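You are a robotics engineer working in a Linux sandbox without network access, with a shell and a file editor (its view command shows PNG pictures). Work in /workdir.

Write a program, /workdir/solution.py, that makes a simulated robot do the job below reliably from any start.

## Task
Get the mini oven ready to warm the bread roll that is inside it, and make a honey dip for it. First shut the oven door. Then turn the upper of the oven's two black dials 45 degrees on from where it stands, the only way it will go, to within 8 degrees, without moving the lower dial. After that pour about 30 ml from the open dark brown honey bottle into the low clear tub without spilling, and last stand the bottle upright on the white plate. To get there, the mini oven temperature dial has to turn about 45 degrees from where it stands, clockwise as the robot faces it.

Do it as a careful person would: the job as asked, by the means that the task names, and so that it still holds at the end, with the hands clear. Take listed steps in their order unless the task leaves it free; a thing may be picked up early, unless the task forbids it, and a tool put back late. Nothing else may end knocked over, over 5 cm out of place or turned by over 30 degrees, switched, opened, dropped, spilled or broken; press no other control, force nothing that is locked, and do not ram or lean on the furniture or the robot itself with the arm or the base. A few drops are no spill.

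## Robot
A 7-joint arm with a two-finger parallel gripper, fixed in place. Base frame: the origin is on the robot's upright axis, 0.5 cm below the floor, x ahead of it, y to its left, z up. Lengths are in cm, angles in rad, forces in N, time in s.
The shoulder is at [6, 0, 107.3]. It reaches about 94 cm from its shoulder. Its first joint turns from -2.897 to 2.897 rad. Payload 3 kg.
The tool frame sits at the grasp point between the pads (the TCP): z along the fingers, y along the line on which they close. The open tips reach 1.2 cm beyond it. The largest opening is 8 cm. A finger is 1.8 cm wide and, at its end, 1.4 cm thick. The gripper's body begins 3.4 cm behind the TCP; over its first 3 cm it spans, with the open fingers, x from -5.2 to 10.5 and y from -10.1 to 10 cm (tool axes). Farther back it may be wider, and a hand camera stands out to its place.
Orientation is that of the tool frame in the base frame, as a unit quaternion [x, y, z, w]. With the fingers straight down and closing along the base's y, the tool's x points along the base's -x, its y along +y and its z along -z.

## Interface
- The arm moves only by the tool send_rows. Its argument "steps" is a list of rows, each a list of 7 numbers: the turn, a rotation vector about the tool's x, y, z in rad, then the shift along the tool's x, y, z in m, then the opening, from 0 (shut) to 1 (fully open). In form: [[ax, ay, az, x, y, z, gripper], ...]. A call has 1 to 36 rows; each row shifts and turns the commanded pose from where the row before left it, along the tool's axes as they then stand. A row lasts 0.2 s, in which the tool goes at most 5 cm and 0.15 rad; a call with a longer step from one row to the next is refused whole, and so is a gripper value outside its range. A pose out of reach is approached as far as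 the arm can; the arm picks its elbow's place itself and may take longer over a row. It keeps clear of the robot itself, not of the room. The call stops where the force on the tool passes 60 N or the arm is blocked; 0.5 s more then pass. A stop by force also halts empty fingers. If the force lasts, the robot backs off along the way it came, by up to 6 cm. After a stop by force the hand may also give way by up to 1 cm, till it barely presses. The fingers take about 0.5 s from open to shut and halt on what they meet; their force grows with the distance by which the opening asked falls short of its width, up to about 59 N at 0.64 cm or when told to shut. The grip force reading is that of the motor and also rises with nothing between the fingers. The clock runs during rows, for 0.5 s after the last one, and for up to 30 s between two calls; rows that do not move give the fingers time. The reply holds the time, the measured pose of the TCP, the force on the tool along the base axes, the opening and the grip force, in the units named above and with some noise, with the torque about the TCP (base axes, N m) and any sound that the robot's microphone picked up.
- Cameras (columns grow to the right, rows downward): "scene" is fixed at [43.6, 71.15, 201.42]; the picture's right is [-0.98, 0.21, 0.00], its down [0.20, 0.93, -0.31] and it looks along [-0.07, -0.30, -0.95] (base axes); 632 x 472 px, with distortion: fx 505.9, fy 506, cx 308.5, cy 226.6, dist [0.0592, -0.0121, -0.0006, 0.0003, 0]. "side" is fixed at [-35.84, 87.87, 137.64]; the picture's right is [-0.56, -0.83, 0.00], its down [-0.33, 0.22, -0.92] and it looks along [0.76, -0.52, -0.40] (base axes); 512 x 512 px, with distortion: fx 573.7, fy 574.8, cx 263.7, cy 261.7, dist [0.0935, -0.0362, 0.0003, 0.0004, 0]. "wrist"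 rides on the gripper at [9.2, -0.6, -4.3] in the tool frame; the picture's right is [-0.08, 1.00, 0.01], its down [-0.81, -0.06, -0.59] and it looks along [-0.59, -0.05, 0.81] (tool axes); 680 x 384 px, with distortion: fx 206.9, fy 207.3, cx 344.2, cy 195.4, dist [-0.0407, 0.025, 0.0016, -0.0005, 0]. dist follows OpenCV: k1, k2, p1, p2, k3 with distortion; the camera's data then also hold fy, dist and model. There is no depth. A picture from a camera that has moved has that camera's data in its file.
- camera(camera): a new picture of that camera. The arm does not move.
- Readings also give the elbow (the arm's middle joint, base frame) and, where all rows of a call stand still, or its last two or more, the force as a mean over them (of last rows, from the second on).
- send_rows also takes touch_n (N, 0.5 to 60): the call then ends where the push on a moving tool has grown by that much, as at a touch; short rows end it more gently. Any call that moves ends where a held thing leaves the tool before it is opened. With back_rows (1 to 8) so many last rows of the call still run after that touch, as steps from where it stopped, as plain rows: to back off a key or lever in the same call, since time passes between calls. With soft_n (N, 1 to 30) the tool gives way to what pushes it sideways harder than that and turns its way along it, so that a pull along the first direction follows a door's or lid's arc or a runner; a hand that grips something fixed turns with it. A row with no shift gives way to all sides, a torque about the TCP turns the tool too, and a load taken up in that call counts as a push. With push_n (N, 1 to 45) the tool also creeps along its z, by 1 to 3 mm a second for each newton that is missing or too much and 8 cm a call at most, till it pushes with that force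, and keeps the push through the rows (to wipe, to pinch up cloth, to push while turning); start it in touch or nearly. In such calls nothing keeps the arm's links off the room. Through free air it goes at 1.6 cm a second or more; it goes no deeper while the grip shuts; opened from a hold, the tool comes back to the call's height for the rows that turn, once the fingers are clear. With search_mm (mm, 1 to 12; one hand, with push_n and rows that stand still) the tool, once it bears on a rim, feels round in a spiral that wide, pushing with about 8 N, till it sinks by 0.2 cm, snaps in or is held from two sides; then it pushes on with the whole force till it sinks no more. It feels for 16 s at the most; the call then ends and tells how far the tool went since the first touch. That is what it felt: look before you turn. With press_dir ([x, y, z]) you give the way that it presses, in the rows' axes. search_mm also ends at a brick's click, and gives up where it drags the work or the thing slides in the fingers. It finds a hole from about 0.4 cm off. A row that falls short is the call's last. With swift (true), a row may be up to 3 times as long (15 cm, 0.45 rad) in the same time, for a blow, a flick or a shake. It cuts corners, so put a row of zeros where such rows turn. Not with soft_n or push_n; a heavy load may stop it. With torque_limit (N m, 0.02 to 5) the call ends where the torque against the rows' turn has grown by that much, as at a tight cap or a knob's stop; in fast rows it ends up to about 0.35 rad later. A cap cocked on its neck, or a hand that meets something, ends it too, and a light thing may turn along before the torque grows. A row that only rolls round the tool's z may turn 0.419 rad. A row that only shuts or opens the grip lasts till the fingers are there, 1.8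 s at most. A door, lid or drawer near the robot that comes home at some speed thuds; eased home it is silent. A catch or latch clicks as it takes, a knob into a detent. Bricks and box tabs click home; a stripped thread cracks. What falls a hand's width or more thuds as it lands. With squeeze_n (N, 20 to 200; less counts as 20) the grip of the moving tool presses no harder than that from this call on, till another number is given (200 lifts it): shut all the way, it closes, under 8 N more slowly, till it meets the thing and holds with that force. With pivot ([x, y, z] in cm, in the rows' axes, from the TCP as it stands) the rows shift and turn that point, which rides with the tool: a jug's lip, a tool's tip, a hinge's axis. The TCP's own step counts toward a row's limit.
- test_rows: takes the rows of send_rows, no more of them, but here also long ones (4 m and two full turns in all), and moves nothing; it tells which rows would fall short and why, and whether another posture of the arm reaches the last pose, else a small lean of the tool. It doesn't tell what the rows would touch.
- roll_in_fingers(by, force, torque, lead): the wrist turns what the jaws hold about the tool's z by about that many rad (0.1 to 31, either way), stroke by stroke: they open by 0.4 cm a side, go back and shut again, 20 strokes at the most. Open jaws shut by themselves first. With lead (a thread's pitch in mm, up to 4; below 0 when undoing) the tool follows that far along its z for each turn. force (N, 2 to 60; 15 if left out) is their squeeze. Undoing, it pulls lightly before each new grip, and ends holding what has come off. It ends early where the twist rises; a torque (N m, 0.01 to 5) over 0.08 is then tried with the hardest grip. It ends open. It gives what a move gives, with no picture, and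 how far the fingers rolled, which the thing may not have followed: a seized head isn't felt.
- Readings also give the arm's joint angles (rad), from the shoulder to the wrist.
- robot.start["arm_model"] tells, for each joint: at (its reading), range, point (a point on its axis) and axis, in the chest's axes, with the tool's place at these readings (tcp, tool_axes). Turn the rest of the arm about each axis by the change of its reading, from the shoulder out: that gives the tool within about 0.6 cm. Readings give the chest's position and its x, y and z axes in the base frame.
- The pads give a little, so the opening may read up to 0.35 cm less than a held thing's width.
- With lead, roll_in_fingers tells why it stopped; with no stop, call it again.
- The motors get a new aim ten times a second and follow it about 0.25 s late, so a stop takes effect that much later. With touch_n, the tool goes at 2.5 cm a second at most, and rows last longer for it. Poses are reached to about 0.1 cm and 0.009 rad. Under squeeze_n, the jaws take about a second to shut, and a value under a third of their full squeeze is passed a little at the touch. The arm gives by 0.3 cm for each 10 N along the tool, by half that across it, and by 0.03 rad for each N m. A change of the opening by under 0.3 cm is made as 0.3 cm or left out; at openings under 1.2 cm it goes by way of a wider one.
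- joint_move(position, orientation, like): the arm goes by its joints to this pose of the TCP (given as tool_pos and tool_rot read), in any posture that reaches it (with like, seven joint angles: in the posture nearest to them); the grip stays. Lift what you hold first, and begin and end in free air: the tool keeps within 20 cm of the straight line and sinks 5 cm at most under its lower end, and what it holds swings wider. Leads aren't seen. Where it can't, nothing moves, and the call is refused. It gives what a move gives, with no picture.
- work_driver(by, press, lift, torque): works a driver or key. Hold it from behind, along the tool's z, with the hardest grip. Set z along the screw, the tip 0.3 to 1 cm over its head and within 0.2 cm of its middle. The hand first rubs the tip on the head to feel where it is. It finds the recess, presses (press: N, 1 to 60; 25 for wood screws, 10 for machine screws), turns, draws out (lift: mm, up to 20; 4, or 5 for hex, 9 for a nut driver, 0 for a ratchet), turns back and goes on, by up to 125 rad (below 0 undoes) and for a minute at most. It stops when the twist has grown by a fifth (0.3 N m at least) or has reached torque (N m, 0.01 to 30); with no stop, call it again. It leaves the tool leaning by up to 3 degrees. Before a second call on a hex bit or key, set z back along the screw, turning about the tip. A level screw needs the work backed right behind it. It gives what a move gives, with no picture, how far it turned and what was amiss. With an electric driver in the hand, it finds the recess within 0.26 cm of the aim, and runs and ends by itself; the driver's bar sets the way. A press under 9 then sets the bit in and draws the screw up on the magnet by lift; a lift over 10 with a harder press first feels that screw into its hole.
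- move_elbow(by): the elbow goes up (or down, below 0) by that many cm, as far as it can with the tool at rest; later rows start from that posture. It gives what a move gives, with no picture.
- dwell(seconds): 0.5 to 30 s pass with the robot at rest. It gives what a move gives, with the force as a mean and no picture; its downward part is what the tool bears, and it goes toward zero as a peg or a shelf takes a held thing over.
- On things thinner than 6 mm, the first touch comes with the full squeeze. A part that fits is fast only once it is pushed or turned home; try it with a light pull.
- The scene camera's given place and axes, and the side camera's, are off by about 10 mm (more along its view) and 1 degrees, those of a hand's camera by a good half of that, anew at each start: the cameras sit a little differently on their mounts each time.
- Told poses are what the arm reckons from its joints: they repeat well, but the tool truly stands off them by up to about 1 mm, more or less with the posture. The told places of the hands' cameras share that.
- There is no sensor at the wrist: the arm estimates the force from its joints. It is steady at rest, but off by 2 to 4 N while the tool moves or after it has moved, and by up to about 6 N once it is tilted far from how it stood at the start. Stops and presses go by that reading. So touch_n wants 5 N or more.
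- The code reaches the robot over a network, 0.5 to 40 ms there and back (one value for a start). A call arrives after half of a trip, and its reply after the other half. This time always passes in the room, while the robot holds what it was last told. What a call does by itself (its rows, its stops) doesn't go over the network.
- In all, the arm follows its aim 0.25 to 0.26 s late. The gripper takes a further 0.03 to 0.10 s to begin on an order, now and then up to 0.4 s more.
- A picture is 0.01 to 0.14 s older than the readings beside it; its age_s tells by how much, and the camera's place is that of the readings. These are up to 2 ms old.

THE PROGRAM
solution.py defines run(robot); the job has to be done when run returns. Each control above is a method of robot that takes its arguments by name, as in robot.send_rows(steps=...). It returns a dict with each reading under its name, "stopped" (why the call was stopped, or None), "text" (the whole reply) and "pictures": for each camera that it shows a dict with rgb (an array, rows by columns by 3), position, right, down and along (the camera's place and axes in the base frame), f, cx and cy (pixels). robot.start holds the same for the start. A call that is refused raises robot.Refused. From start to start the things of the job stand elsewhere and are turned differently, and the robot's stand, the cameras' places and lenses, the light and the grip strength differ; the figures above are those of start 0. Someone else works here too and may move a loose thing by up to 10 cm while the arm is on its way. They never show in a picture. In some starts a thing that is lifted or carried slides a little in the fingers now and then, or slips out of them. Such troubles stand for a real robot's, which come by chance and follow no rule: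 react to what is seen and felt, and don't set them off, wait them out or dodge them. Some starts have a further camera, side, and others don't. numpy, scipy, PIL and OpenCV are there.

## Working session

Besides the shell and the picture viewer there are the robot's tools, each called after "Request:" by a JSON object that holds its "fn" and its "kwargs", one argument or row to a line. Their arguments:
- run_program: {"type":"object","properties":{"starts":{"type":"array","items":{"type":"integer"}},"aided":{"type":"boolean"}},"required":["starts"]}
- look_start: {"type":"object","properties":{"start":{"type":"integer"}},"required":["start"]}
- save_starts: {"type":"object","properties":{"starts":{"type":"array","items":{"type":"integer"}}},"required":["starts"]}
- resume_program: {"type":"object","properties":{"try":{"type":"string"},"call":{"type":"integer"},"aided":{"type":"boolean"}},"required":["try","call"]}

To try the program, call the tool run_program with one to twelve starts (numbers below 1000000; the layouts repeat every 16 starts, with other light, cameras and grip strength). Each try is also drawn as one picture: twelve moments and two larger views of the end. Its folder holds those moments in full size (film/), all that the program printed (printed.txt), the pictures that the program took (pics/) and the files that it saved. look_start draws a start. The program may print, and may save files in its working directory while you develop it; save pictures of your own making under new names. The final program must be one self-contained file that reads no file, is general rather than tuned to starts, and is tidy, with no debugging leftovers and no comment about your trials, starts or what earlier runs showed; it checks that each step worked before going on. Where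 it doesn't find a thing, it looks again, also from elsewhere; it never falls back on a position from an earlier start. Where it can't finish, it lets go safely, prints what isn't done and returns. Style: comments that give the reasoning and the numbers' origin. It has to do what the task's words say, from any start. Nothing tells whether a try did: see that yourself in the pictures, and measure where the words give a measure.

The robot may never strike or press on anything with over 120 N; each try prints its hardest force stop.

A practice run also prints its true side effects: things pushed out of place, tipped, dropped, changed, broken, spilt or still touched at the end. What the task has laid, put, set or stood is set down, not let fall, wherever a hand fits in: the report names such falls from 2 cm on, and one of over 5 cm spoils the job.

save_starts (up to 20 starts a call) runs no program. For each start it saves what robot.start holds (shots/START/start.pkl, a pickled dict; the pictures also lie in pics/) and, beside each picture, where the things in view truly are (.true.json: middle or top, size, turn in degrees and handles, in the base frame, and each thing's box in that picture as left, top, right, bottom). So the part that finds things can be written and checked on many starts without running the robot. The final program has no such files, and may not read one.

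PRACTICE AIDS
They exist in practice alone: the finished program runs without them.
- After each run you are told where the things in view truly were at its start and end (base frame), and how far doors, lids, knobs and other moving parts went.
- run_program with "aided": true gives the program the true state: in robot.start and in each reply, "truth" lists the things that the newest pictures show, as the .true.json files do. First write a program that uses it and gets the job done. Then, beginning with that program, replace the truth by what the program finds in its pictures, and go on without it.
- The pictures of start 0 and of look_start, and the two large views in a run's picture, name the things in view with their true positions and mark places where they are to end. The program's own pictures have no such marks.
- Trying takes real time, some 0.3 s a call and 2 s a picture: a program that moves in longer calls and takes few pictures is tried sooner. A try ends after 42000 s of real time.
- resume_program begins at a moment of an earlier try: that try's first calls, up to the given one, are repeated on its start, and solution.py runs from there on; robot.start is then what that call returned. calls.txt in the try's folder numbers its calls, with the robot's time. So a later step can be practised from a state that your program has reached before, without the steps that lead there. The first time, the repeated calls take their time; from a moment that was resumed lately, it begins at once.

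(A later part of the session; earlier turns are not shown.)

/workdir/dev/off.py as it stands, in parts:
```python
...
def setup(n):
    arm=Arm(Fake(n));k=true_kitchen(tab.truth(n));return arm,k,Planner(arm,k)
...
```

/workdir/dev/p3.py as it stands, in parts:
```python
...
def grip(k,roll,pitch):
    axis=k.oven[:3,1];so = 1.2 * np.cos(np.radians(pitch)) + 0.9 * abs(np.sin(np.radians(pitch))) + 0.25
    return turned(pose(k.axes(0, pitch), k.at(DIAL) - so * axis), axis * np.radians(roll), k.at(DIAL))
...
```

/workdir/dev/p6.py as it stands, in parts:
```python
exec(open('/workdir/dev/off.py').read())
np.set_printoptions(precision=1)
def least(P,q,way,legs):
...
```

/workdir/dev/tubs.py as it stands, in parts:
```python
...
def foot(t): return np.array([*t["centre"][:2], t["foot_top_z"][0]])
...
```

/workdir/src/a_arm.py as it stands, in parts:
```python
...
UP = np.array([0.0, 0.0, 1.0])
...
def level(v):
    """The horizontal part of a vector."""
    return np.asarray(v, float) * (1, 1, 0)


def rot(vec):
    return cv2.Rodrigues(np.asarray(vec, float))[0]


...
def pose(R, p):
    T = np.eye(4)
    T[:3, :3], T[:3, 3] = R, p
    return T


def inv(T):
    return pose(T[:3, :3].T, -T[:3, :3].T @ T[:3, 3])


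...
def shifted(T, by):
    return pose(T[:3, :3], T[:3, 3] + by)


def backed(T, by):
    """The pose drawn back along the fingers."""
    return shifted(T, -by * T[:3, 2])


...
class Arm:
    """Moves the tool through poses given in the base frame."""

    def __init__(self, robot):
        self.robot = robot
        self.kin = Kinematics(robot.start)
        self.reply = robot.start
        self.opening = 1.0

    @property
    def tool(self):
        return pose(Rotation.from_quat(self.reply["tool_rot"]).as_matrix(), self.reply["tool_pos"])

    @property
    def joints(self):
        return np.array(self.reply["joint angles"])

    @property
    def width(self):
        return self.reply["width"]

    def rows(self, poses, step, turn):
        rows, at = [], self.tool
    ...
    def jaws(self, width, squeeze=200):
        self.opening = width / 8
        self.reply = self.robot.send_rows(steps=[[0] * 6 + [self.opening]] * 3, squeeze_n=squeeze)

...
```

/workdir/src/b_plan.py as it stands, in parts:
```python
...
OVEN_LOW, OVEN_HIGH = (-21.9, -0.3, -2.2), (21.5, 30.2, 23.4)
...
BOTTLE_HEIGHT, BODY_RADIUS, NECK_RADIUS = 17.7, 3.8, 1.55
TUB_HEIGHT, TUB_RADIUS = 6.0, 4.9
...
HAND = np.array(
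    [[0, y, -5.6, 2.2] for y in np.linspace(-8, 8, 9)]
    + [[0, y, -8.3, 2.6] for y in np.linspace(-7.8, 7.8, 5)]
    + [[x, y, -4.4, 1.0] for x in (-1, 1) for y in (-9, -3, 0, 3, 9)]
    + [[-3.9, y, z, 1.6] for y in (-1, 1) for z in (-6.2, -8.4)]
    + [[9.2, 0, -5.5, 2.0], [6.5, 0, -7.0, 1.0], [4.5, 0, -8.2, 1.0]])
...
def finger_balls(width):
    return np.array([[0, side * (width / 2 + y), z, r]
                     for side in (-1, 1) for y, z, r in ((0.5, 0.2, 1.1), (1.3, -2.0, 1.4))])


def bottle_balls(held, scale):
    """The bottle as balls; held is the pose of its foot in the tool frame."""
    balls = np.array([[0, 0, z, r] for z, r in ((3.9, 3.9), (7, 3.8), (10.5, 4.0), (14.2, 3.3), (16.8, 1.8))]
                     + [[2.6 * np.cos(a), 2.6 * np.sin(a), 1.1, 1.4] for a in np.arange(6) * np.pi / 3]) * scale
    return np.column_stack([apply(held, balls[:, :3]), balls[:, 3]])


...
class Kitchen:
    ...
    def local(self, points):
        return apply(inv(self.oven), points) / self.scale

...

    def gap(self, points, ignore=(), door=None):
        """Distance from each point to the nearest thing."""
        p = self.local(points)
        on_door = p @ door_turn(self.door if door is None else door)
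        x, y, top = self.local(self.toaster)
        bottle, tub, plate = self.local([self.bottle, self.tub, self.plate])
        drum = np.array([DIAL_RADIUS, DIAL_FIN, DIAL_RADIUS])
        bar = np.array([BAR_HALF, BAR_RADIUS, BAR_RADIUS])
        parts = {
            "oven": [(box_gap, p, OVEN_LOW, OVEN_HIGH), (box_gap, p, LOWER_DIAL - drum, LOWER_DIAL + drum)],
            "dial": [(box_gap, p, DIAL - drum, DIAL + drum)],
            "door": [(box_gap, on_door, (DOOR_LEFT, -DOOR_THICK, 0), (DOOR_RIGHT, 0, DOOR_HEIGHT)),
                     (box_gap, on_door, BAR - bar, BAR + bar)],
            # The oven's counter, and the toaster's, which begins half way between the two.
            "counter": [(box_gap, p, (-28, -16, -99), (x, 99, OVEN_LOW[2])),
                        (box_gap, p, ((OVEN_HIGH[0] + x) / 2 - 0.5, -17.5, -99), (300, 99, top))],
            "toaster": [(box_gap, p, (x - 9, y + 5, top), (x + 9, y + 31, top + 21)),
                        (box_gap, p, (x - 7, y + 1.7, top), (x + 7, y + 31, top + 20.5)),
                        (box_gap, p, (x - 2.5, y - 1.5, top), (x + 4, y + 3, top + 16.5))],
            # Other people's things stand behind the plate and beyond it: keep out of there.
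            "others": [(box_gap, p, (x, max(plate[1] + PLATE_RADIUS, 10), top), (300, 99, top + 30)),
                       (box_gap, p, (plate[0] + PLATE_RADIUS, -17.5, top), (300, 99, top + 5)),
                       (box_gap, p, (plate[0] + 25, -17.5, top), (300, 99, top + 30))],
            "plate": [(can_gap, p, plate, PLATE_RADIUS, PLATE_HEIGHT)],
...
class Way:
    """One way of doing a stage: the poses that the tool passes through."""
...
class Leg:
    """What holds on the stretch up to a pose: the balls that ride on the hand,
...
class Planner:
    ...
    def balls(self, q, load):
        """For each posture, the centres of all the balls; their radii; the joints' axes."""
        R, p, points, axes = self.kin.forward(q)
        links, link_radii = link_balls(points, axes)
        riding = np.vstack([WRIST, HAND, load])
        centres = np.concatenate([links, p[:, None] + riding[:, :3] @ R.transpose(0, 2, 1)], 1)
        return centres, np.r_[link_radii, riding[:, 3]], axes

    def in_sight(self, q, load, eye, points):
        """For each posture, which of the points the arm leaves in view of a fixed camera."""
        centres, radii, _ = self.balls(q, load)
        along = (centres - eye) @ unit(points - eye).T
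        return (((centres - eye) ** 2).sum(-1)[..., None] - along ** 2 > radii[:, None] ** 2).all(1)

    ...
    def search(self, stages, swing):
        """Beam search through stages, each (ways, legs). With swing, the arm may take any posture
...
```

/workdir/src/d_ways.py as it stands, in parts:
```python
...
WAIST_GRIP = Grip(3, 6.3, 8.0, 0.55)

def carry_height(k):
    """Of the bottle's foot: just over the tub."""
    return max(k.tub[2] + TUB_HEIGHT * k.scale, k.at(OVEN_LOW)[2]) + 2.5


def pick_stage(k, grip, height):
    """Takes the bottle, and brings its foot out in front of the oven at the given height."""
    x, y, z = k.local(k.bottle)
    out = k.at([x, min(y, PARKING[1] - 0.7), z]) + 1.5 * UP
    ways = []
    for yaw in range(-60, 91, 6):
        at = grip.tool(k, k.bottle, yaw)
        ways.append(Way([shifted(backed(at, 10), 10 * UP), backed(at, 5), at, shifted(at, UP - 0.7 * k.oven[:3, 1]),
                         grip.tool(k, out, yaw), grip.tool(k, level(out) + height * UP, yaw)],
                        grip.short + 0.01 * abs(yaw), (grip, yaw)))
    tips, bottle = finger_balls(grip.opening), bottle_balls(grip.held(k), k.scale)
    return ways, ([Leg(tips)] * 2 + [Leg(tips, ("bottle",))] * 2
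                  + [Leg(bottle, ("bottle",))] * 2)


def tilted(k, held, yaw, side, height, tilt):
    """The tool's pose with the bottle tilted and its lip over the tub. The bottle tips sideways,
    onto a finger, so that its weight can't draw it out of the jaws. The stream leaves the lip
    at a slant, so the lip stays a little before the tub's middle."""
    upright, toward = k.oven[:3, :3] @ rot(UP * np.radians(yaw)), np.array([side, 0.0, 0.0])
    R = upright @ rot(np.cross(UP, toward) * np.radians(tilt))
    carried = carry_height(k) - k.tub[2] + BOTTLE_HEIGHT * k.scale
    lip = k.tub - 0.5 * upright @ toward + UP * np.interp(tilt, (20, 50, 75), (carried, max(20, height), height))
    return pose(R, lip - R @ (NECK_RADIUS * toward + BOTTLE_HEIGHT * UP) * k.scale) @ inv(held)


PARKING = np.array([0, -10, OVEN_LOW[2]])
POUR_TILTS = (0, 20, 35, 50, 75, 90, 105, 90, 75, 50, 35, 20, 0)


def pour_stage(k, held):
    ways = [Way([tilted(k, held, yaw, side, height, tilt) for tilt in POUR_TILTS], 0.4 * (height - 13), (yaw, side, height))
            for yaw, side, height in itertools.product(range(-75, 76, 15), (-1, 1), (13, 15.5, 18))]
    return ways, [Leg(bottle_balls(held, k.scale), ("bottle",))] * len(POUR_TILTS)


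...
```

```bash
cd /workdir && cat dev/job1.py
```

```text
import pickle, time
np.set_printoptions(precision=2, suppress=True, linewidth=200)
PL=[]
def truth(reply):
    o={}
    for t in reply["truth"]:
        if t["name"]=='side plate':
            if not PL: PL.append(t['centre'])
            if np.linalg.norm(np.subtract(t['centre'],PL[0]))>13: continue
        o[t["name"]]=t
    return o
def proj(p,X):
    T=pose(aim(p['along'],p['right']),p['position']);K=np.array([[p['f'],0,p['cx']],[0,p['fy'],p['cy']],[0,0,1]])
    c=apply(inv(T),np.atleast_2d(X));px=cv2.projectPoints(c,np.zeros(3),np.zeros(3),K,np.array(p['dist'],float))[0][:,0]
    px[np.hypot(c[:,0],c[:,1])>2.6*c[:,2]]=-9;return px
class Job:
    def __init__(s,robot):
        s.robot=robot;s.arm=Arm(robot);s.k=Kitchen();s.P=Planner(s.arm,s.k);s.log=[];s.tr={};s.held=None
        p=robot.start['pictures']['wrist'];s.cam=inv(s.arm.tool)@pose(aim(p['along'],p['right']),p['position'])
        s.update(truth(robot.start),'start')
    def update(s,tr,tag):
        s.tr.update(tr);tr=s.tr;k=s.k
        D=tr["mini oven door"];u = unit(D["axis"]);f = lambda t: np.array([*t["centre"][:2], t["foot_top_z"][0]])
        if k.oven is None: k.oven=pose(np.column_stack([u, np.cross(UP, u), UP]), D["pivot"]);k.scale=tr["side plate"]["size"][0] / 20
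        k.door=D['now']
        for a,n in (('bottle','honey bottle'),('tub','portion tub'),('plate','side plate')):
            if a=='bottle' and s.held is not None: continue
            old=getattr(k,a);new=f(tr[n])
            if old is not None and np.linalg.norm(old-new)>.45: print('  MOVED',a,tag,s.arm.reply['time'],k.local(old),k.local(new))
            setattr(k,a,new)
        if k.toaster is None:k.toaster=k.at([43.8,.7,k.local(k.tub)[2]])
    def snap(s,c,tag):
        r=s.robot.camera(camera=c);t=truth(r);s.update(t,tag)
        s.log.append(dict(tag=tag,cam=c,tool=s.arm.tool,width=s.arm.width,truth=dict(s.tr),time=s.arm.reply['time'],held=s.held,force=s.arm.reply.get('mean force')))
        if s.held is not None and 'honey bottle' in t:
            d=apply(inv(s.arm.tool@s.held),t['honey bottle']['centre'])-UP*8.85*s.k.scale
            if np.linalg.norm(d-s.slid)>.25: print('  SLID',tag,s.arm.reply['time'],d,s.arm.width);s.slid=d
        return r['pictures'][c]
    def look(s,tag): s.snap('scene',tag);s.snap('wrist',tag)
    def view(s,tag,*a):
        s.P.enter(s.P.search([view_stage(s.k,s.cam,*a)],True),'look '+tag);s.look(tag)
    def door(s):
        arm,k=s.arm,s.k
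        arm.jaws(0);s.snap('wrist','shutjaws');w=s.P.enter(s.P.search([door_stage(k)],True),'door')
        arm.move(*w.poses[1:3]);arm.try_move(*w.poses[3:-3],step=1.3)
        arm.try_move(shifted(w.poses[-3],1*k.oven[:3,1]),step=.3,touch_n=15)
        arm.move(*w.poses[-2:]);k.door=0;arm.jaws(8)
    def pick(s,*a):
        for _ in range(4):
            try: return s.pick1(*a)
            except Trouble as e:
                if 'left the tool' not in str(e): raise
                s.lost()
    def lost(s):
        arm=s.arm;print('  LOST',arm.reply['time'],s.k.local((arm.tool@s.held)[:3,3]),arm.width,[l for l in arm.reply['text'].split('\n') if 'heard' in l]);s.held=None
        arm.jaws(8);s.look('lost');arm.move(shifted(backed(arm.tool,6),6*UP))
        if s.tr['honey bottle']['tilt']>10: raise Trouble('fell over')
    def pick1(s,grips,height,later):
        arm,k=s.arm,s.k
        for _ in range(3):
            w=s.P.enter([p for g in grips for p in s.P.search([pick_stage(k,g,height)]+later(g.held(k)),True)],'bottle');g,yaw=w.detail
            was=k.bottle;arm.jaws(g.opening);s.look('high')
            if np.linalg.norm(was-k.bottle)>.5: continue
            arm.move(w.poses[1]);s.snap('wrist','pre')
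            if np.linalg.norm(was-k.bottle)<.5: break
            arm.move(w.poses[0])
        ws=[]
        for reach in (2.7,2.35,2.0):
            g=replace(g,reach=reach);arm.jaws(g.opening);arm.move(g.tool(k,was,yaw),step=.5);arm.jaws(0,20);ws.append(arm.width)
            if arm.width<2*NECK_RADIUS*k.scale+.3: break
        arm.jaws(0);s.held=g.held(k);s.slid=np.zeros(3);print('pick',g.pitch,g.short,yaw,ws,arm.reply['grip_force'],'collar az',round(s.tr['honey bottle']['yaw']-np.degrees(np.arctan2(k.oven[1,0],k.oven[0,0]))-yaw)%360)
        s.snap('wrist','gripped');arm.move(*w.poses[3:],step=1.5);s.snap('wrist','lifted')
    def place(s,w):
        arm,k=s.arm,s.k
        arm.move(*w.poses[:2],step=2);s.snap('wrist','over')
        arm.try_move(shifted(w.poses[2],-1.5*UP),step=.15,touch_n=8);print('place',w.detail,round(arm.tool[2,3]-w.poses[2][2,3],2),arm.reply['force'][2])
        k.bottle=(arm.tool@s.held)[:3,3];arm.jaws(7);s.held=None;arm.move(*w.poses[3:]);s.look('placed');arm.jaws(8)
    def carry(s,foot,h):
        k=s.k
        s.pick((Grip(10),Grip(30),Grip(20,4.4,.6),Grip(70,5,0,True)),h,lambda held:[place_stage(k,held,foot(),h)])
        s.place(s.P.search([place_stage(k,s.held,foot(),h)],False)[0][2])
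    def dial(s):
        arm,k=s.arm,s.k
        arm.jaws(5);w=s.P.enter(s.P.search([dial_stage(k,45)],True),'dial')
        arm.move(w.poses[1]);s.snap('wrist','dialpre')
        arm.move(w.poses[2],step=.5);arm.jaws(0,30);print('dial',w.detail,arm.width,arm.reply['force'])
        arm.try_move(w.poses[3],turn=.05)
        arm.jaws(5);arm.move(w.poses[4]);s.snap('wrist','dialpost');arm.move(w.poses[5]);arm.jaws(8)
    def floor(s,p):
        k=s.k;g=np.mgrid[-3.8:3.81:.2,-3.8:3.81:.2].reshape(2,-1).T;g=g[np.hypot(*g.T)<3.7]*k.scale
        px=proj(p,k.tub+np.c_[g,np.full(len(g),.5)]).round().astype(int);ok=((px>=0)&(px<(680,384))).all(1)
        return np.log(cv2.GaussianBlur(p['rgb'],(0,0),1)[px[ok,1],px[ok,0]]+2.)
    def amount(s,tag):
        c=s.floor(s.snap('wrist',tag))-s.ref
        return np.mean(c[:,0]-c[:,2]>.3) if len(c) else 0
    def pour(s):
        arm,k=s.arm,s.k;h=carry_height(k)
        plans=s.P.search([pour_stage(k,s.held),place_stage(k,s.held,k.plate+.5*UP,h)],False) or s.P.search([pour_stage(k,s.held)],False)
        w=plans[0][2];print('pour',w.detail);yaw,side,height,offset=w.detail
        T=lambda a:tilted(k,s.held,w.poses[0][:3,:3],side,a,height,offset)
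        arm.move(*w.poses[:3],step=2);s.look('tilt38');arm.move(T(55),step=2)
        s.ref=np.median(s.floor(s.snap('wrist','tilt55')),0);a=60;V=0
        while a<105 and V<.01:
            a+=3 if a<72 else 1.5;arm.move(T(a));arm.rest(.5);V=s.amount(f'pour {a}')
        print('onset',a,round(V,2),arm.reply['grip_force'])
        for pulse in range(4):
            arm.move(T(a-12),T(a-22),turn=.13);arm.rest(2);arm.move(T(55));arm.rest(5);V=s.amount('settled');print('  settled %.2f'%V)
            if V>.8 or pulse==3: break
            a+=1.5;arm.move(T(75),T(a),turn=.14);f=[];A=[]
            for i in range(14):
                f.append(arm.rest(.5)[2])
                if i<8 or i==13: A.append(s.amount(f'rest {a} {i}'))
            print('  ',(100*(np.array(f)-f[1])).round().astype(int),(100*np.array(A)).round().astype(int))
        arm.move(T(38),T(20),T(0),step=1.5);s.look('upright')
    def run(s):
        k=s.k
        s.view('top',k.at([30,-5,5]),45,0,80);s.view('tub',k.tub,30,-10,55);s.view('front',k.at([8,-5,8]),38,0,45)
        s.door();s.view('shut',k.at(DIAL),24,0,45)
        park=k.at(PARKING);s.carry(lambda:park,park[2]+1.5)
        s.view('dial0',k.at(DIAL),20,0,30);s.dial();s.view('dial1',k.at(DIAL),20,0,30)
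        h=carry_height(k)
        s.pick((Grip(10),),h,lambda held:[pour_stage(k,held)]);s.pour()
        plans=s.P.search([place_stage(k,s.held,k.plate+.5*UP,h)],False)
        s.place((plans or s.P.search([place_stage(k,s.held,park,h)],False))[0][2])
        if not plans: s.carry(lambda:k.plate+.5*UP,h)
        s.view('endtop',k.tub,20,-20,80)
        try: s.view('endlow',k.tub,17,-45,22)
        except Trouble: pass
        print(s.tr['mini oven door']['now'],s.tr['mini oven temperature dial']['now'])
def run(robot):
    j=Job(robot)
    try: j.run()
    except Trouble as e: print('TROUBLE',e,j.arm.reply['time']);j.look('trouble')
    finally: pickle.dump(j.log,open('log.pkl','wb'))
```

```bash
cd /workdir && ls runs && cat dev/mont.py dev/show.py dev/tubs.py dev/tab.py && ls runs/011_start2 && python dev/mont.py viz/a.png 2 1 start0/pics/000_scene.png start0/pics/000_side.png start0/pics/000_wrist.png
```

```text
002_start0
003_start0
004_start0
005_start0
006_start0
007_start0
007_start3
007_start6
007_start7
009_start0
010_start1
010_start3
010_start7
011_start10
011_start11
011_start13
011_start14
011_start15
011_start2
011_start3
011_start4
011_start5
011_start6
011_start8
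011_start9
import sys,cv2,numpy as np
def mont(ims,cols,out,scale=1,labels=None):
    ims=[cv2.resize(i,None,fx=scale,fy=scale,interpolation=cv2.INTER_AREA if scale<1 else cv2.INTER_CUBIC) for i in ims]
    h=max(i.shape[0] for i in ims);w=max(i.shape[1] for i in ims)
    rows=(len(ims)+cols-1)//cols
    M=np.zeros((rows*h,cols*w,3),np.uint8)
    for k,i in enumerate(ims):
        r,c=divmod(k,cols)
        M[r*h:r*h+i.shape[0],c*w:c*w+i.shape[1]]=i
        if labels: cv2.putText(M,str(labels[k]),(c*w+5,r*h+20),0,0.7,(0,255,255),2)
    cv2.imwrite(out,M)
if __name__=='__main__':
    out,cols,scale=sys.argv[1],int(sys.argv[2]),float(sys.argv[3])
    fs=sys.argv[4:]
    mont([cv2.imread(f) for f in fs],cols,out,scale,[f.replace('pics/','').replace('shots/','').replace('tries/','')[-28:-4] for f in fs])
exec(open('/workdir/dev/off.py').read())
import re
cols,scale,cam,pat,sl=int(sys.argv[1]),float(sys.argv[2]),sys.argv[3],sys.argv[4],eval('slice(%s)'%sys.argv[5])
ims=[];lab=[]
for run in sys.argv[6:]:
    for l in [l for l in load(run) if l['cam']==cam and re.match(pat,l['tag'])][sl]: ims.append(cv2.imread(l['file']));lab.append(run.split('start')[1]+' '+l['tag'])
mont(ims,cols,'viz/a.png',scale,lab)
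exec(open('/workdir/dev/off.py').read())
import re
def foot(t): return np.array([*t["centre"][:2], t["foot_top_z"][0]])
def virtual(p,X,half=6.5,n=480):
    o=np.array(p['position']);R=aim(X-o,np.cross(X-o,UP));g=np.linspace(-half,half,n)
    P=X+g[None,:,None]*R[:,0]+g[:,None,None]*R[:,1];px=proj(p,P.reshape(-1,3)).reshape(n,n,2).astype(np.float32)
    def pr(Q):
        c=(Q-o)@R;return (c[:,:2]/c[:,2:]*np.linalg.norm(X-o)+half)/(2*half)*(n-1)
    return cv2.remap(p['rgb'][...,::-1],px,None,cv2.INTER_CUBIC),pr
if __name__=='__main__':
  cols,n,cam,pat,sl=int(sys.argv[1]),int(sys.argv[2]),sys.argv[3],sys.argv[4],eval('slice(%s)'%sys.argv[5]);ims=[];lab=[]
  for run in sys.argv[6:]:
    for l in [l for l in load(run) if l['cam']==cam and re.match(pat,l['tag'])][sl]:
        p=pic(l['file']);f=foot(l['truth']['portion tub']);im,pr=virtual(p,f+2.5*UP,n=n)
        d=unit(level(f-p['position']))
        for sgn in (-1,1):
            for x,y in pr(np.array([f+sgn*d*(3.75+.15*h)+h*UP for h in (0,.5,1,1.5)])): cv2.line(im,(int(x)-6,int(y)),(int(x)+6,int(y)),(0,0,255))
        ims.append(im);lab.append(run.split('start')[1]+' '+l['tag'])
  mont(ims,cols,'viz/a.png',1,lab)
import json,pickle,numpy as np,glob,sys,os
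np.set_printoptions(precision=1,suppress=True,linewidth=200)
def truth(s):
    T={}
    for f in glob.glob(f'/workdir/shots/{s}/pics/*.true.json'):
        for t in json.load(open(f))['things']: T[t['name']]=t
    return T
if __name__=='__main__':
  for s in sorted(int(x) for x in os.listdir('shots')):
    T=truth(s); d=pickle.load(open(f'shots/{s}/start.pkl','rb'))
    D=T['mini oven door'];K=T['mini oven temperature dial']
    u=np.array(D['axis']);u/=np.linalg.norm(u);v=np.cross([0,0,1],u);R=np.array([u,v,[0,0,1]])
    o=np.array(D['pivot'])
    L=lambda p:R@(np.array(p)-o)
    print(s,'yaw %.1f'%np.degrees(np.arctan2(v[1],v[0])),'piv',o,'now',D['now'],D['shut_open'],'sh',L([6,0,107.3]),'c',L(D['centre']),'h',L(D['handles'][0]),'dial',L(K['centre']),L(K['pivot']),K['now'],list(d['pictures']),d['tool_pos'],d['chest position'])
    for n in ['honey bottle','portion tub','side plate']:
        if n in T: print('      ',n,L(T[n]['centre']),T[n]['size'],T[n]['foot_top_z'],T[n]['yaw'],end='')
    print([n for n in T if n not in ['honey bottle','portion tub','side plate','mini oven door','mini oven temperature dial']])
calls.txt
film
film.png
log.pkl
pics
printed.txt
solution.py
```

View /workdir/viz/a.png

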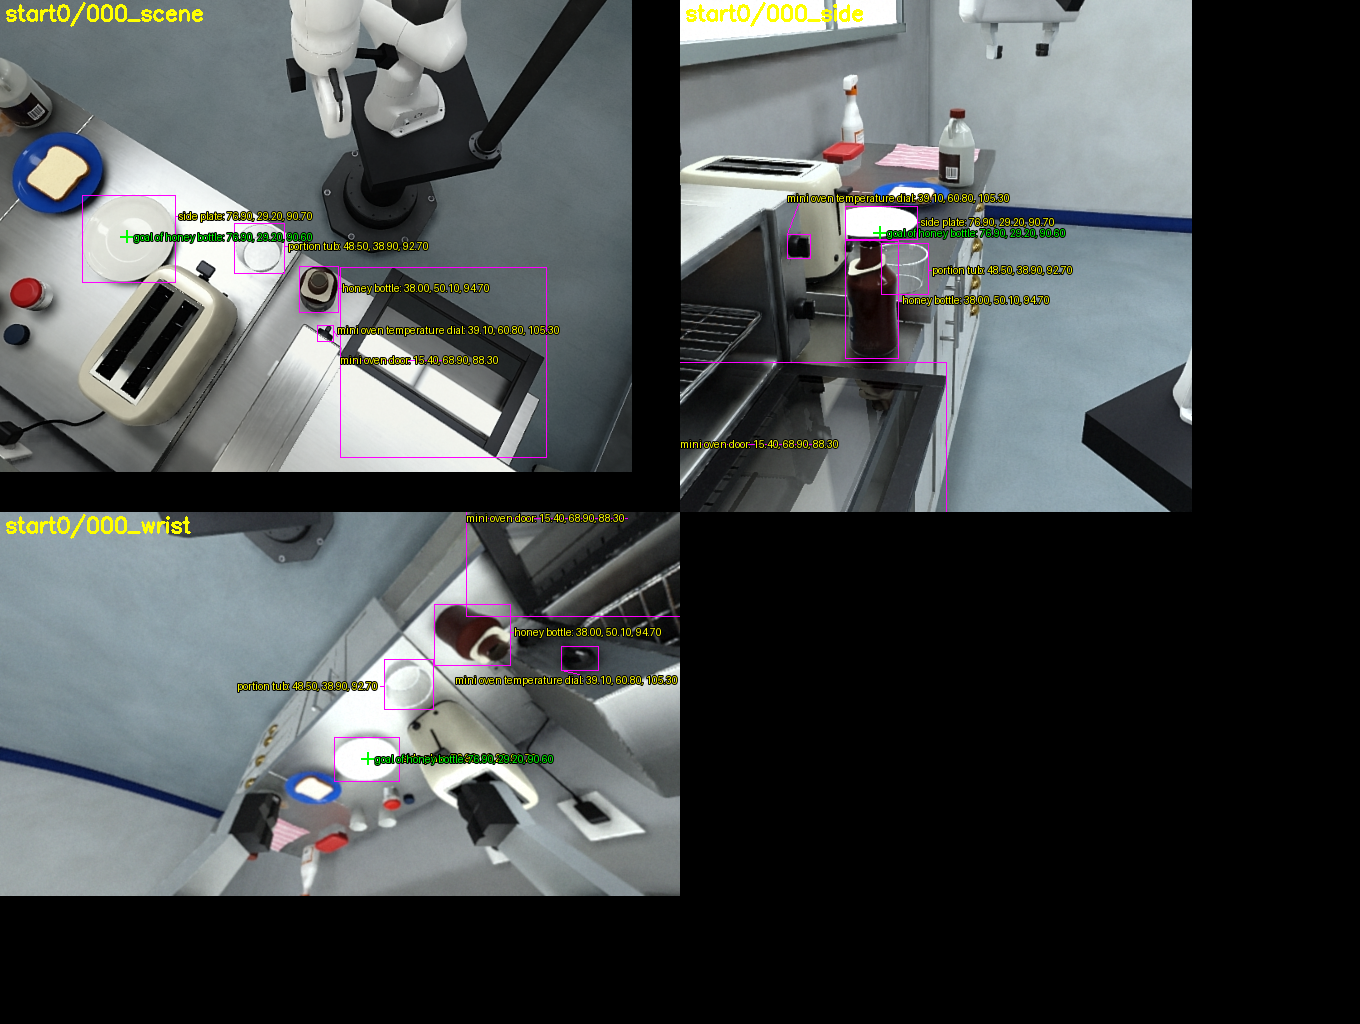

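```bash
cd /workdir && cat > dev/why.py <<'EOF'
# why(P, stages): tally of failure reasons per leg
from collections import Counter
NAMES=["oven","dial","door","counter","toaster","others","plate","tub","bottle"]
def why(P,stages,swing=True):
    C=Counter();orig=P.room;legname={id(l):(i,j) for i,(w,ls) in enumerate(stages) for j,l in enumerate(ls)};infollow=[0]
    of=P.follow
    def follow(*a):
        infollow[0]=1;r=of(*a);infollow[0]=0;C['stage in/out',len(a[0]),int(np.isfinite(r[1]).sum())]+=1;return r
    def room(q,leg):
        r=orig(q,leg)
        if infollow[0]:
          for i in np.flatnonzero((r<P.LEAST).any(1)):
            if r[i,2]<P.LEAST[2]: j=np.argmin(np.minimum(q[i]-P.kin.low,P.kin.high-q[i]));C[legname[id(leg)],'joint',int(j)]+=1
            elif r[i,1]<P.LEAST[1]: C[legname[id(leg)],'self']+=1
            else:
                b,rad,_=P.balls(q[i:i+1],leg.load);g={n:(P.kitchen.gap(b,[m for m in NAMES if m!=n],leg.door)-rad)[0] for n in NAMES if n not in leg.ignore}
                n=min(g,key=lambda n:g[n].min());j=g[n].argmin();C[legname[id(leg)],n,'link%d'%j if j<10 else 'wrist%d'%(j-10) if j<14 else 'hand' if j<14+len(HAND) else 'load']+=1
        return r
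    P.room=room;P.follow=follow;P.search(stages,swing);P.room=orig;P.follow=of
    print('\n   ',C.most_common(9))
EOF
sed -i 's#^np.set_printoptions(precision=1)#np.set_printoptions(precision=1);exec(open("/workdir/dev/why.py").read())#; s#if not plans: print(.|.,name,.NONE.,end=. .);return None#if not plans: print("|",name,"NONE",end=" ");[why(P,st,swing) for st in stagesets];return None#' dev/p6.py && time python dev/p6.py 0 2 11
```

```text
 0 | pick 1.1 (10, -6) | dial 2.6 (90, -10) | waist 1.2 (3, 0) | pour 0.8 (-60, -1, 15.5) vis [65, 100, 100] [-0.2  0.2] vis [29, 83, 71] [0.  0.1] | place NONE 
    [(((0, 0), 'joint', 4), 8), (((0, 0), 'toaster', 'hand'), 5), (('stage in/out', 13, 0), 1)]
| pick NONE 
    [(((1, 0), 'door', 'load'), 260), (((0, 5), 'door', 'hand'), 36), (((0, 1), 'joint', 4), 10), (((0, 1), 'self'), 7), (((0, 3), 'door', 'hand'), 7), (((0, 3), 'joint', 4), 5), (((0, 1), 'joint', 0), 4), (((0, 3), 'self'), 3), (((0, 1), 'joint', 1), 1)]

    [(((1, 0), 'door', 'load'), 260), (((0, 5), 'door', 'hand'), 37), (((0, 3), 'door', 'hand'), 23), (((0, 1), 'self'), 16), (((0, 1), 'joint', 0), 16), (((0, 1), 'door', 'load'), 8), (((0, 1), 'joint', 4), 3), (((0, 3), 'self'), 3), (((0, 1), 'joint', 6), 2)]

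 2 | pick 0.9 (30, 0) | dial 2.5 (90, -20) | waist NONE 
    [(((1, 12), 'door', 'load'), 588), (((1, 12), 'joint', 4), 492), (((1, 12), 'toaster', 'hand'), 153), (((1, 12), 'toaster', 'load'), 60), (((1, 12), 'dial', 'hand'), 27), (((0, 1), 'self'), 19), (((0, 3), 'joint', 4), 5), (((0, 1), 'joint', 4), 3), (('stage in/out', 84, 55), 1)]

 11 | pick NONE 
    [(((0, 3), 'dial', 'hand'), 54), (((0, 5), 'counter', 'load'), 40), (((0, 1), 'toaster', 'hand'), 33), (((0, 1), 'door', 'hand'), 10), (((0, 1), 'dial', 'load'), 7), (((0, 1), 'joint', 4), 4), (((0, 3), 'joint', 4), 3), (((0, 1), 'joint', 1), 1), (((0, 3), 'tub', 'link8'), 1)]

    [(((0, 5), 'counter', 'load'), 70), (((0, 1), 'toaster', 'hand'), 59), (((0, 3), 'dial', 'hand'), 46), (((0, 1), 'oven', 'hand'), 22), (((0, 1), 'joint', 5), 21), (((0, 1), 'door', 'hand'), 16), (((0, 1), 'dial', 'load'), 14), (((0, 1), 'joint', 4), 13), (((0, 3), 'joint', 0), 3)]

    [(((0, 5), 'counter', 'load'), 63), (((0, 1), 'toaster', 'hand'), 51), (((0, 3), 'dial', 'hand'), 41), (((0, 1), 'door', 'hand'), 25), (((0, 1), 'joint', 4), 13), (((0, 1), 'dial', 'hand'), 12), (((0, 3), 'joint', 0), 1), (((0, 3), 'joint', 4), 1), (('stage in/out', 208, 0), 1)]

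    [(((0, 5), 'counter', 'load'), 91), (((0, 1), 'oven', 'hand'), 81), (((0, 3), 'toaster', 'hand'), 81), (((0, 1), 'toaster', 'hand'), 68), (((0, 3), 'dial', 'hand'), 41), (((0, 3), 'oven', 'hand'), 12), (((0, 3), 'joint', 0), 1), (('stage in/out', 379, 0), 1)]
| dial 2.6 (90, -20) | waist 1.2 (3, 0) | pour 1.1 (-60, -1, 15.5) vis [2, 44, 40] [-0.  -0.1] vis [37, 90, 78] [-0.   0.1] | place NONE 
    [(((0, 0), 'joint', 4), 7), (((0, 0), 'toaster', 'hand'), 6), (('stage in/out', 13, 0), 1)]
| pick NONE 
    [(((1, 0), 'door', 'load'), 254), (((0, 5), 'door', 'hand'), 31), (((0, 1), 'joint', 4), 19), (((0, 1), 'self'), 7), (((0, 1), 'dial', 'hand'), 7), (((0, 3), 'door', 'hand'), 7), (((1, 0), 'joint', 4), 6), (((0, 1), 'joint', 0), 3), (('stage in/out', 183, 109), 1)]

    [(((1, 0), 'door', 'load'), 260), (((0, 5), 'door', 'hand'), 33), (((0, 1), 'joint', 0), 22), (((0, 1), 'door', 'hand'), 20), (((0, 3), 'door', 'hand'), 15), (((0, 1), 'self'), 13), (((0, 1), 'joint', 5), 12), (((0, 1), 'joint', 4), 9), (((0, 1), 'door', 'load'), 8)]
real	0m54.862s
user	0m54.683s
sys	0m0.307s
```

```bash
cd /workdir && python - <<'EOF'
import re
s=open('src/d_ways.py').read()
a=s.index('def carry_height');
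s=s[:a]+'''def carry_height(k):
    """Of the bottle's foot: just over the tub."""
    return max(k.tub[2] + TUB_HEIGHT * k.scale, k.at(OVEN_LOW)[2]) + 2.5


def in_lane(k, x, height):
    """The bottle travels over the counter's front, where it clears the handle, dials and lever."""
    return level(k.at([x, LANE, 0])) + height * UP


def standing(k, held, foot, yaw):
    """The tool's pose with the held bottle upright and its foot there."""
    return pose(k.oven[:3, :3] @ rot(UP * np.radians(yaw)), foot) @ inv(held)


def pick_stage(k, grip, height):
    """Takes the bottle, and brings its foot out into the lane at the given height."""
    x = min(k.local(k.bottle)[0], k.step - BODY_RADIUS - 2)
    held, ways = grip.held(k), []
    for yaw in range(-60, 91, 6):
        at = standing(k, held, k.bottle, yaw)
        out = standing(k, held, in_lane(k, x, k.bottle[2] + 1.5), yaw)
        free = shifted(at, UP + 0.15 * level(out[:3, 3] - at[:3, 3]))
        ways.append(Way([shifted(backed(at, 10), 10 * UP), backed(at, 5), at, free, out,
                         standing(k, held, in_lane(k, x, height), yaw)], grip.short + 0.01 * abs(yaw), (grip, yaw)))
    tips, bottle = finger_balls(grip.opening), bottle_balls(held, k.scale)
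    return ways, [Leg(tips)] * 2 + [Leg(tips, ("bottle",))] * 2 + [Leg(bottle, ("bottle",))] * 2


def tilted(k, held, yaw, side, dip, height, tilt):
    """The tool's pose with the bottle tilted and its lip over the tub. The bottle tips sideways,
    onto a finger, so that its weight can't draw it out of the jaws. The stream leaves the lip
    at a slant, so the lip stays a little before the tub's middle."""
    upright = k.oven[:3, :3] @ rot(UP * np.radians(yaw - side * dip))
    toward = np.array([side * np.cos(np.radians(dip)), np.sin(np.radians(dip)), 0.0])
    R = upright @ rot(np.cross(UP, toward) * np.radians(tilt))
    carried = carry_height(k) - k.tub[2] + BOTTLE_HEIGHT * k.scale
    lip = (k.tub - np.interp(tilt, (0, 50), (8, 0.5)) * upright @ toward
           + UP * np.interp(tilt, (20, 50, 75), (carried, max(20, height), height)))
    return pose(R, lip - R @ (NECK_RADIUS * toward + BOTTLE_HEIGHT * UP) * k.scale) @ inv(held)


PARKING = np.array([0, -10, OVEN_LOW[2]])
LANE = -11.5
POUR_TILTS = (0, 20, 35, 50, 75, 90, 105, 90, 75, 50, 35, 20, 0)


def pour_stage(k, held):
    ways = []
    for way in itertools.product(range(-90, 76, 15), (-1, 1), DIPS, (12, 14, 16, 18)):
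        lane = standing(k, held, in_lane(k, OVEN_HIGH[0], carry_height(k)), -20)
        ways.append(Way([lane] + [tilted(k, held, *way, tilt) for tilt in POUR_TILTS] + [lane], 0.4 * (way[3] - 12), way))
    return ways, [Leg(bottle_balls(held, k.scale), ("bottle",)) for _ in ways[0].poses]


def place_stage(k, held, foot, height):
    """Carries the bottle along the lane and over a spot, lowers it onto it, and takes the hand away."""
    ways = []
    for yaw in range(-90, 91, 15):
        at = standing(k, held, foot, yaw)
        ways.append(Way([standing(k, held, in_lane(k, k.local(foot)[0], height), yaw),
                         shifted(at, (height - foot[2]) * UP), shifted(at, 1.5 * UP), at,
                         backed(at, 5), shifted(backed(at, 8), 12 * UP)], 0, yaw))
    bottle = bottle_balls(held, k.scale)
    return ways, ([Leg(bottle, ("bottle",))] * 2 + [Leg(bottle, ("bottle", "plate"))]
                  + [Leg(finger_balls(8), ("bottle",))] * 3)
DIPS=(0,)
'''
open('src/d_ways.py','w').write(s)
s=open('src/b_plan.py').read()
s=s.replace('''    def gap(self, points''','''    @property
    def step(self):
        """Where the toaster's counter begins, which may be the higher one: half way to its lever."""
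        return (OVEN_HIGH[0] + self.local(self.toaster)[0]) / 2

    def gap(self, points''')
s=s.replace('''            # The oven's counter, and the toaster's, which begins half way between the two.
''','').replace("((OVEN_HIGH[0] + x) / 2 - 0.5, -17.5, -99)","(self.step, -17.5, -99)")
open('src/b_plan.py','w').write(s)
EOF
cat > dev/p9.py <<'EOF'
exec(open('/workdir/dev/off.py').read())
np.set_printoptions(precision=2)
DIPS=(0,25)
for n in map(int,sys.argv[1:]):
    arm,k,P=setup(n);k.door=0;k.bottle=k.at(PARKING)
    h=carry_height(k);g=WAIST_GRIP;held=g.held(k);st=pick_stage(k,g,h)
    pl=P.search([st],True)[:4];ways,legs=pour_stage(k,held)
    q,_=P.follow(np.array([p[1] for p in pl]),np.array([p[2].poses for p in pl]),st[1])
    Q=np.repeat(q,len(ways),0);W=np.tile(np.array([w.poses for w in ways]),(len(q),1,1,1))
    qe,c=P.follow(Q,W,legs);ok=np.flatnonzero(np.isfinite(c))
    print(n,'tub',k.local(k.tub)[:2].round(),sorted({ways[i%len(ways)].detail[:3] for i in ok}))
    if not len(ok): continue
    q90,_=P.follow(Q[ok],W[ok],legs[:7])
    G=np.mgrid[-3.6:3.7:.4,-3.6:3.7:.4].reshape(2,-1).T;G=G[np.hypot(*G.T)<3.6];load=bottle_balls(held,k.scale)
    for m in sorted(int(x) for x in os.listdir('shots') if int(x)%16==n) if (os:=__import__('os')) else 0:
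        a2,k2,_=setup(m);eye=k.at(k2.local(a2.reply['pictures']['scene']['position']));d=k.oven[:3,:3].T@(eye-k.tub)
        v=P.in_sight(q90,load,eye,k.tub+np.c_[G,0*G[:,0]+.5]).mean(1);D=np.array([ways[i%len(ways)].detail for i in ok])
        print('    ',m,d[:2]/d[2],[(int(100*v[D[:,2]==dip].max()),D[D[:,2]==dip][v[D[:,2]==dip].argmax()].tolist()) for dip in DIPS if (D[:,2]==dip).any()])
EOF
(python dev/p9.py 0 1 2 3 4 5 6 7 > /tmp/o1 &  python dev/p9.py 8 9 10 11 12 13 14 15 > /tmp/o2; wait); cat /tmp/o1 /tmp/o2 | tr -d ' ' | cut -c1-220
```

```text
0tub[40.-10.][(-90,-1,0),(-90,-1,25),(-75,-1,0),(-75,-1,25),(-60,-1,0),(-60,-1,25),(-45,-1,0),(-30,-1,0),(-30,1,0),(-15,1,0),(-15,1,25)]
0[-0.230.17][(100,[-90,-1,0,18]),(100,[-90,-1,25,16])]
16[0.020.05][(75,[-90,-1,0,18]),(75,[-90,-1,25,18])]
1tub[41.-10.][(-90,-1,0),(-90,-1,25),(-75,-1,0),(-75,-1,25),(-60,-1,0),(-60,-1,25),(-45,-1,0),(-45,1,0),(-30,-1,0),(-30,1,0),(-15,1,0),(-15,1,25)]
1[-0.08-0.01][(82,[-30,-1,0,18]),(68,[-60,-1,25,18])]
17[0.070.1][(91,[-90,-1,0,18]),(91,[-90,-1,25,18])]
2tub[49.-3.][(-90,-1,0),(-90,-1,25),(-75,-1,0),(-75,-1,25),(-60,-1,0),(-60,-1,25),(-45,-1,0)]
2[0.050.1][(88,[-90,-1,0,18]),(88,[-90,-1,25,18])]
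18[-0.240.12][(100,[-75,-1,0,16]),(100,[-75,-1,25,16])]
3tub[42.-10.][(-90,-1,0),(-90,-1,25),(-75,-1,0),(-75,-1,25),(-60,-1,0),(-60,-1,25),(-45,-1,0),(-45,1,0),(-30,1,0)]
3[-0.11-0.04][(79,[-45,-1,0,18]),(62,[-60,-1,25,18])]
19[0.09-0.06][(88,[-30,1,0,18]),(52,[-90,-1,25,12])]
4tub[46.-12.][(-90,-1,0),(-90,-1,25),(-75,-1,0),(-75,-1,25),(-60,-1,0),(-60,-1,25),(-45,-1,0),(-30,1,0),(-30,1,25),(-15,1,25)]
4[-0.23-0.05][(95,[-45,-1,0,16]),(80,[-60,-1,25,18])]
20[-0.360.15][(100,[-75,-1,0,14]),(100,[-90,-1,25,18])]
5tub[46.-11.][(-90,-1,0),(-90,-1,25),(-75,-1,0),(-75,-1,25),(-60,-1,0),(-60,-1,25),(-45,-1,0),(-30,-1,0),(-30,1,0),(-30,1,25),(-15,1,0),(-15,1,25)]
5[-0.320.07][(100,[-60,-1,0,16]),(100,[-60,-1,25,14])]
21[-0.34-0.19][(99,[-30,-1,0,18]),(85,[-60,-1,25,18])]
6tub[45.-9.][(-90,-1,0),(-90,-1,25),(-75,-1,0),(-75,-1,25),(-60,-1,0),(-60,-1,25),(-45,-1,0),(-30,-1,0),(-30,1,0),(-30,1,25),(-15,1,0),(-15,1,25)]
6[-0.150.05][(97,[-45,-1,0,18]),(94,[-60,-1,25,18])]
22[-0.110.15][(100,[-90,-1,0,18]),(100,[-90,-1,25,18])]
38[0.08-0.05][(86,[-30,1,0,18]),(86,[-30,1,25,18])]
54[-0.2-0.26][(66,[-30,-1,0,12]),(48,[-60,-1,25,18])]
8tub[46.-6.][(-90,-1,0),(-90,-1,25),(-75,-1,0),(-75,-1,25),(-60,-1,0),(-60,-1,25),(-45,-1,0),(-30,-1,0)]
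8[-0.15-0.06][(93,[-30,-1,0,18]),(58,[-60,-1,25,18])]
24[-0.4-0.14][(100,[-30,-1,0,14]),(97,[-60,-1,25,18])]
9tub[50.-11.][(-90,-1,0),(-90,-1,25),(-75,-1,0),(-75,-1,25),(-60,-1,0),(-60,-1,25),(-45,-1,0),(-30,1,0),(-30,1,25),(-15,1,25)]
9[-0.050.14][(97,[-75,-1,0,18]),(97,[-75,-1,25,18])]
25[-0.10.07][(92,[-45,-1,0,18]),(91,[-60,-1,25,18])]
10tub[38.-10.][(-90,-1,0),(-90,-1,25),(-75,-1,0),(-75,-1,25),(-60,-1,0),(-60,-1,25),(-45,-1,0),(-45,-1,25),(-30,-1,0),(-15,1,0),(-15,1,25),(0,1,25)]
10[0.140.14][(100,[-90,-1,0,18]),(100,[-90,-1,25,18])]
26[0.33-0.11][(100,[-90,-1,0,18]),(100,[-90,-1,25,18])]
42[0.19-0.15][(100,[-15,1,0,14]),(100,[-15,1,25,14])]
11tub[42.-11.][(-90,-1,0),(-90,-1,25),(-75,-1,0),(-75,-1,25),(-60,-1,0),(-60,-1,25),(-45,-1,0),(-45,1,0),(-30,-1,0),(-30,1,0),(-15,1,0),(-15,1,25)]
11[-0.01-0.1][(80,[-45,1,0,18]),(58,[-15,1,25,12])]
27[-0.040.05][(81,[-60,-1,0,18]),(81,[-60,-1,25,18])]
12tub[46.-7.][(-90,-1,0),(-90,-1,25),(-75,-1,0),(-75,-1,25),(-60,-1,0),(-60,-1,25),(-45,-1,0),(-30,-1,0),(-15,1,0),(-15,1,25)]
12[-0.07-0.02][(76,[-30,-1,0,18]),(64,[-60,-1,25,18])]
28[0.02-0.13][(81,[-15,1,0,18]),(76,[-15,1,25,18])]
13tub[42.-6.][(-90,-1,0),(-90,-1,25),(-75,-1,0),(-75,-1,25),(-60,-1,0),(-60,-1,25),(-45,-1,0),(-30,-1,0),(-15,1,0),(-15,1,25)]
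13[0.120.09][(94,[-90,-1,0,18]),(94,[-90,-1,25,18])]
29[-0.270.12][(100,[-75,-1,0,16]),(100,[-75,-1,25,14])]
14tub[43.-8.][(-90,-1,0),(-90,-1,25),(-75,-1,0),(-75,-1,25),(-60,-1,0),(-60,-1,25),(-45,-1,0),(-30,-1,0),(-30,1,0),(-15,1,0),(-15,1,25)]
14[-0.140.04][(97,[-30,-1,0,18]),(94,[-60,-1,25,18])]
30[0.23-0.15][(100,[-30,1,0,14]),(100,[-15,1,25,14])]
15tub[42.-7.][(-90,-1,0),(-90,-1,25),(-75,-1,0),(-75,-1,25),(-60,-1,0),(-60,-1,25),(-45,-1,0),(-30,1,0),(-15,1,0),(-15,1,25),(0,1,0),(0,1,25),(15,1,0),(15,1,25),(30,1,25)]
15[0.2-0.2][(100,[-30,1,0,16]),(100,[-15,1,25,14])]
31[-0.09-0.26][(71,[-30,1,0,16]),(51,[-15,1,25,18])]
47[-0.140.07][(97,[-45,-1,0,18]),(96,[-60,-1,25,18])]
63[-0.02-0.17][(83,[-30,1,0,18]),(57,[-15,1,25,18])]Traceback (most recent call last):
  File "/workdir/dev/p9.py", line 8, in <module>
    q,_=P.follow(np.array([p[1] for p in pl]),np.array([p[2].poses for p in pl]),st[1])
        ~~~~~~~~^^^^^^^^^^^^^^^^^^^^^^^^^^^^^^^^^^^^^^^^^^^^^^^^^^^^^^^^^^^^^^^^^^^^^^^
  File "/workdir/src/b_plan.py", line 184, in follow
    R, p = self.kin.forward(q)[:2]
           ~~~~~~~~~~~~~~~~^^^
  File "/workdir/src/a_arm.py", line 102, in forward
    a = (q[:, j] - self.zero[j])[:, None, None]
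         ~^^^^^^
IndexError: index 0 is out of bounds for axis 1 with size 0
```

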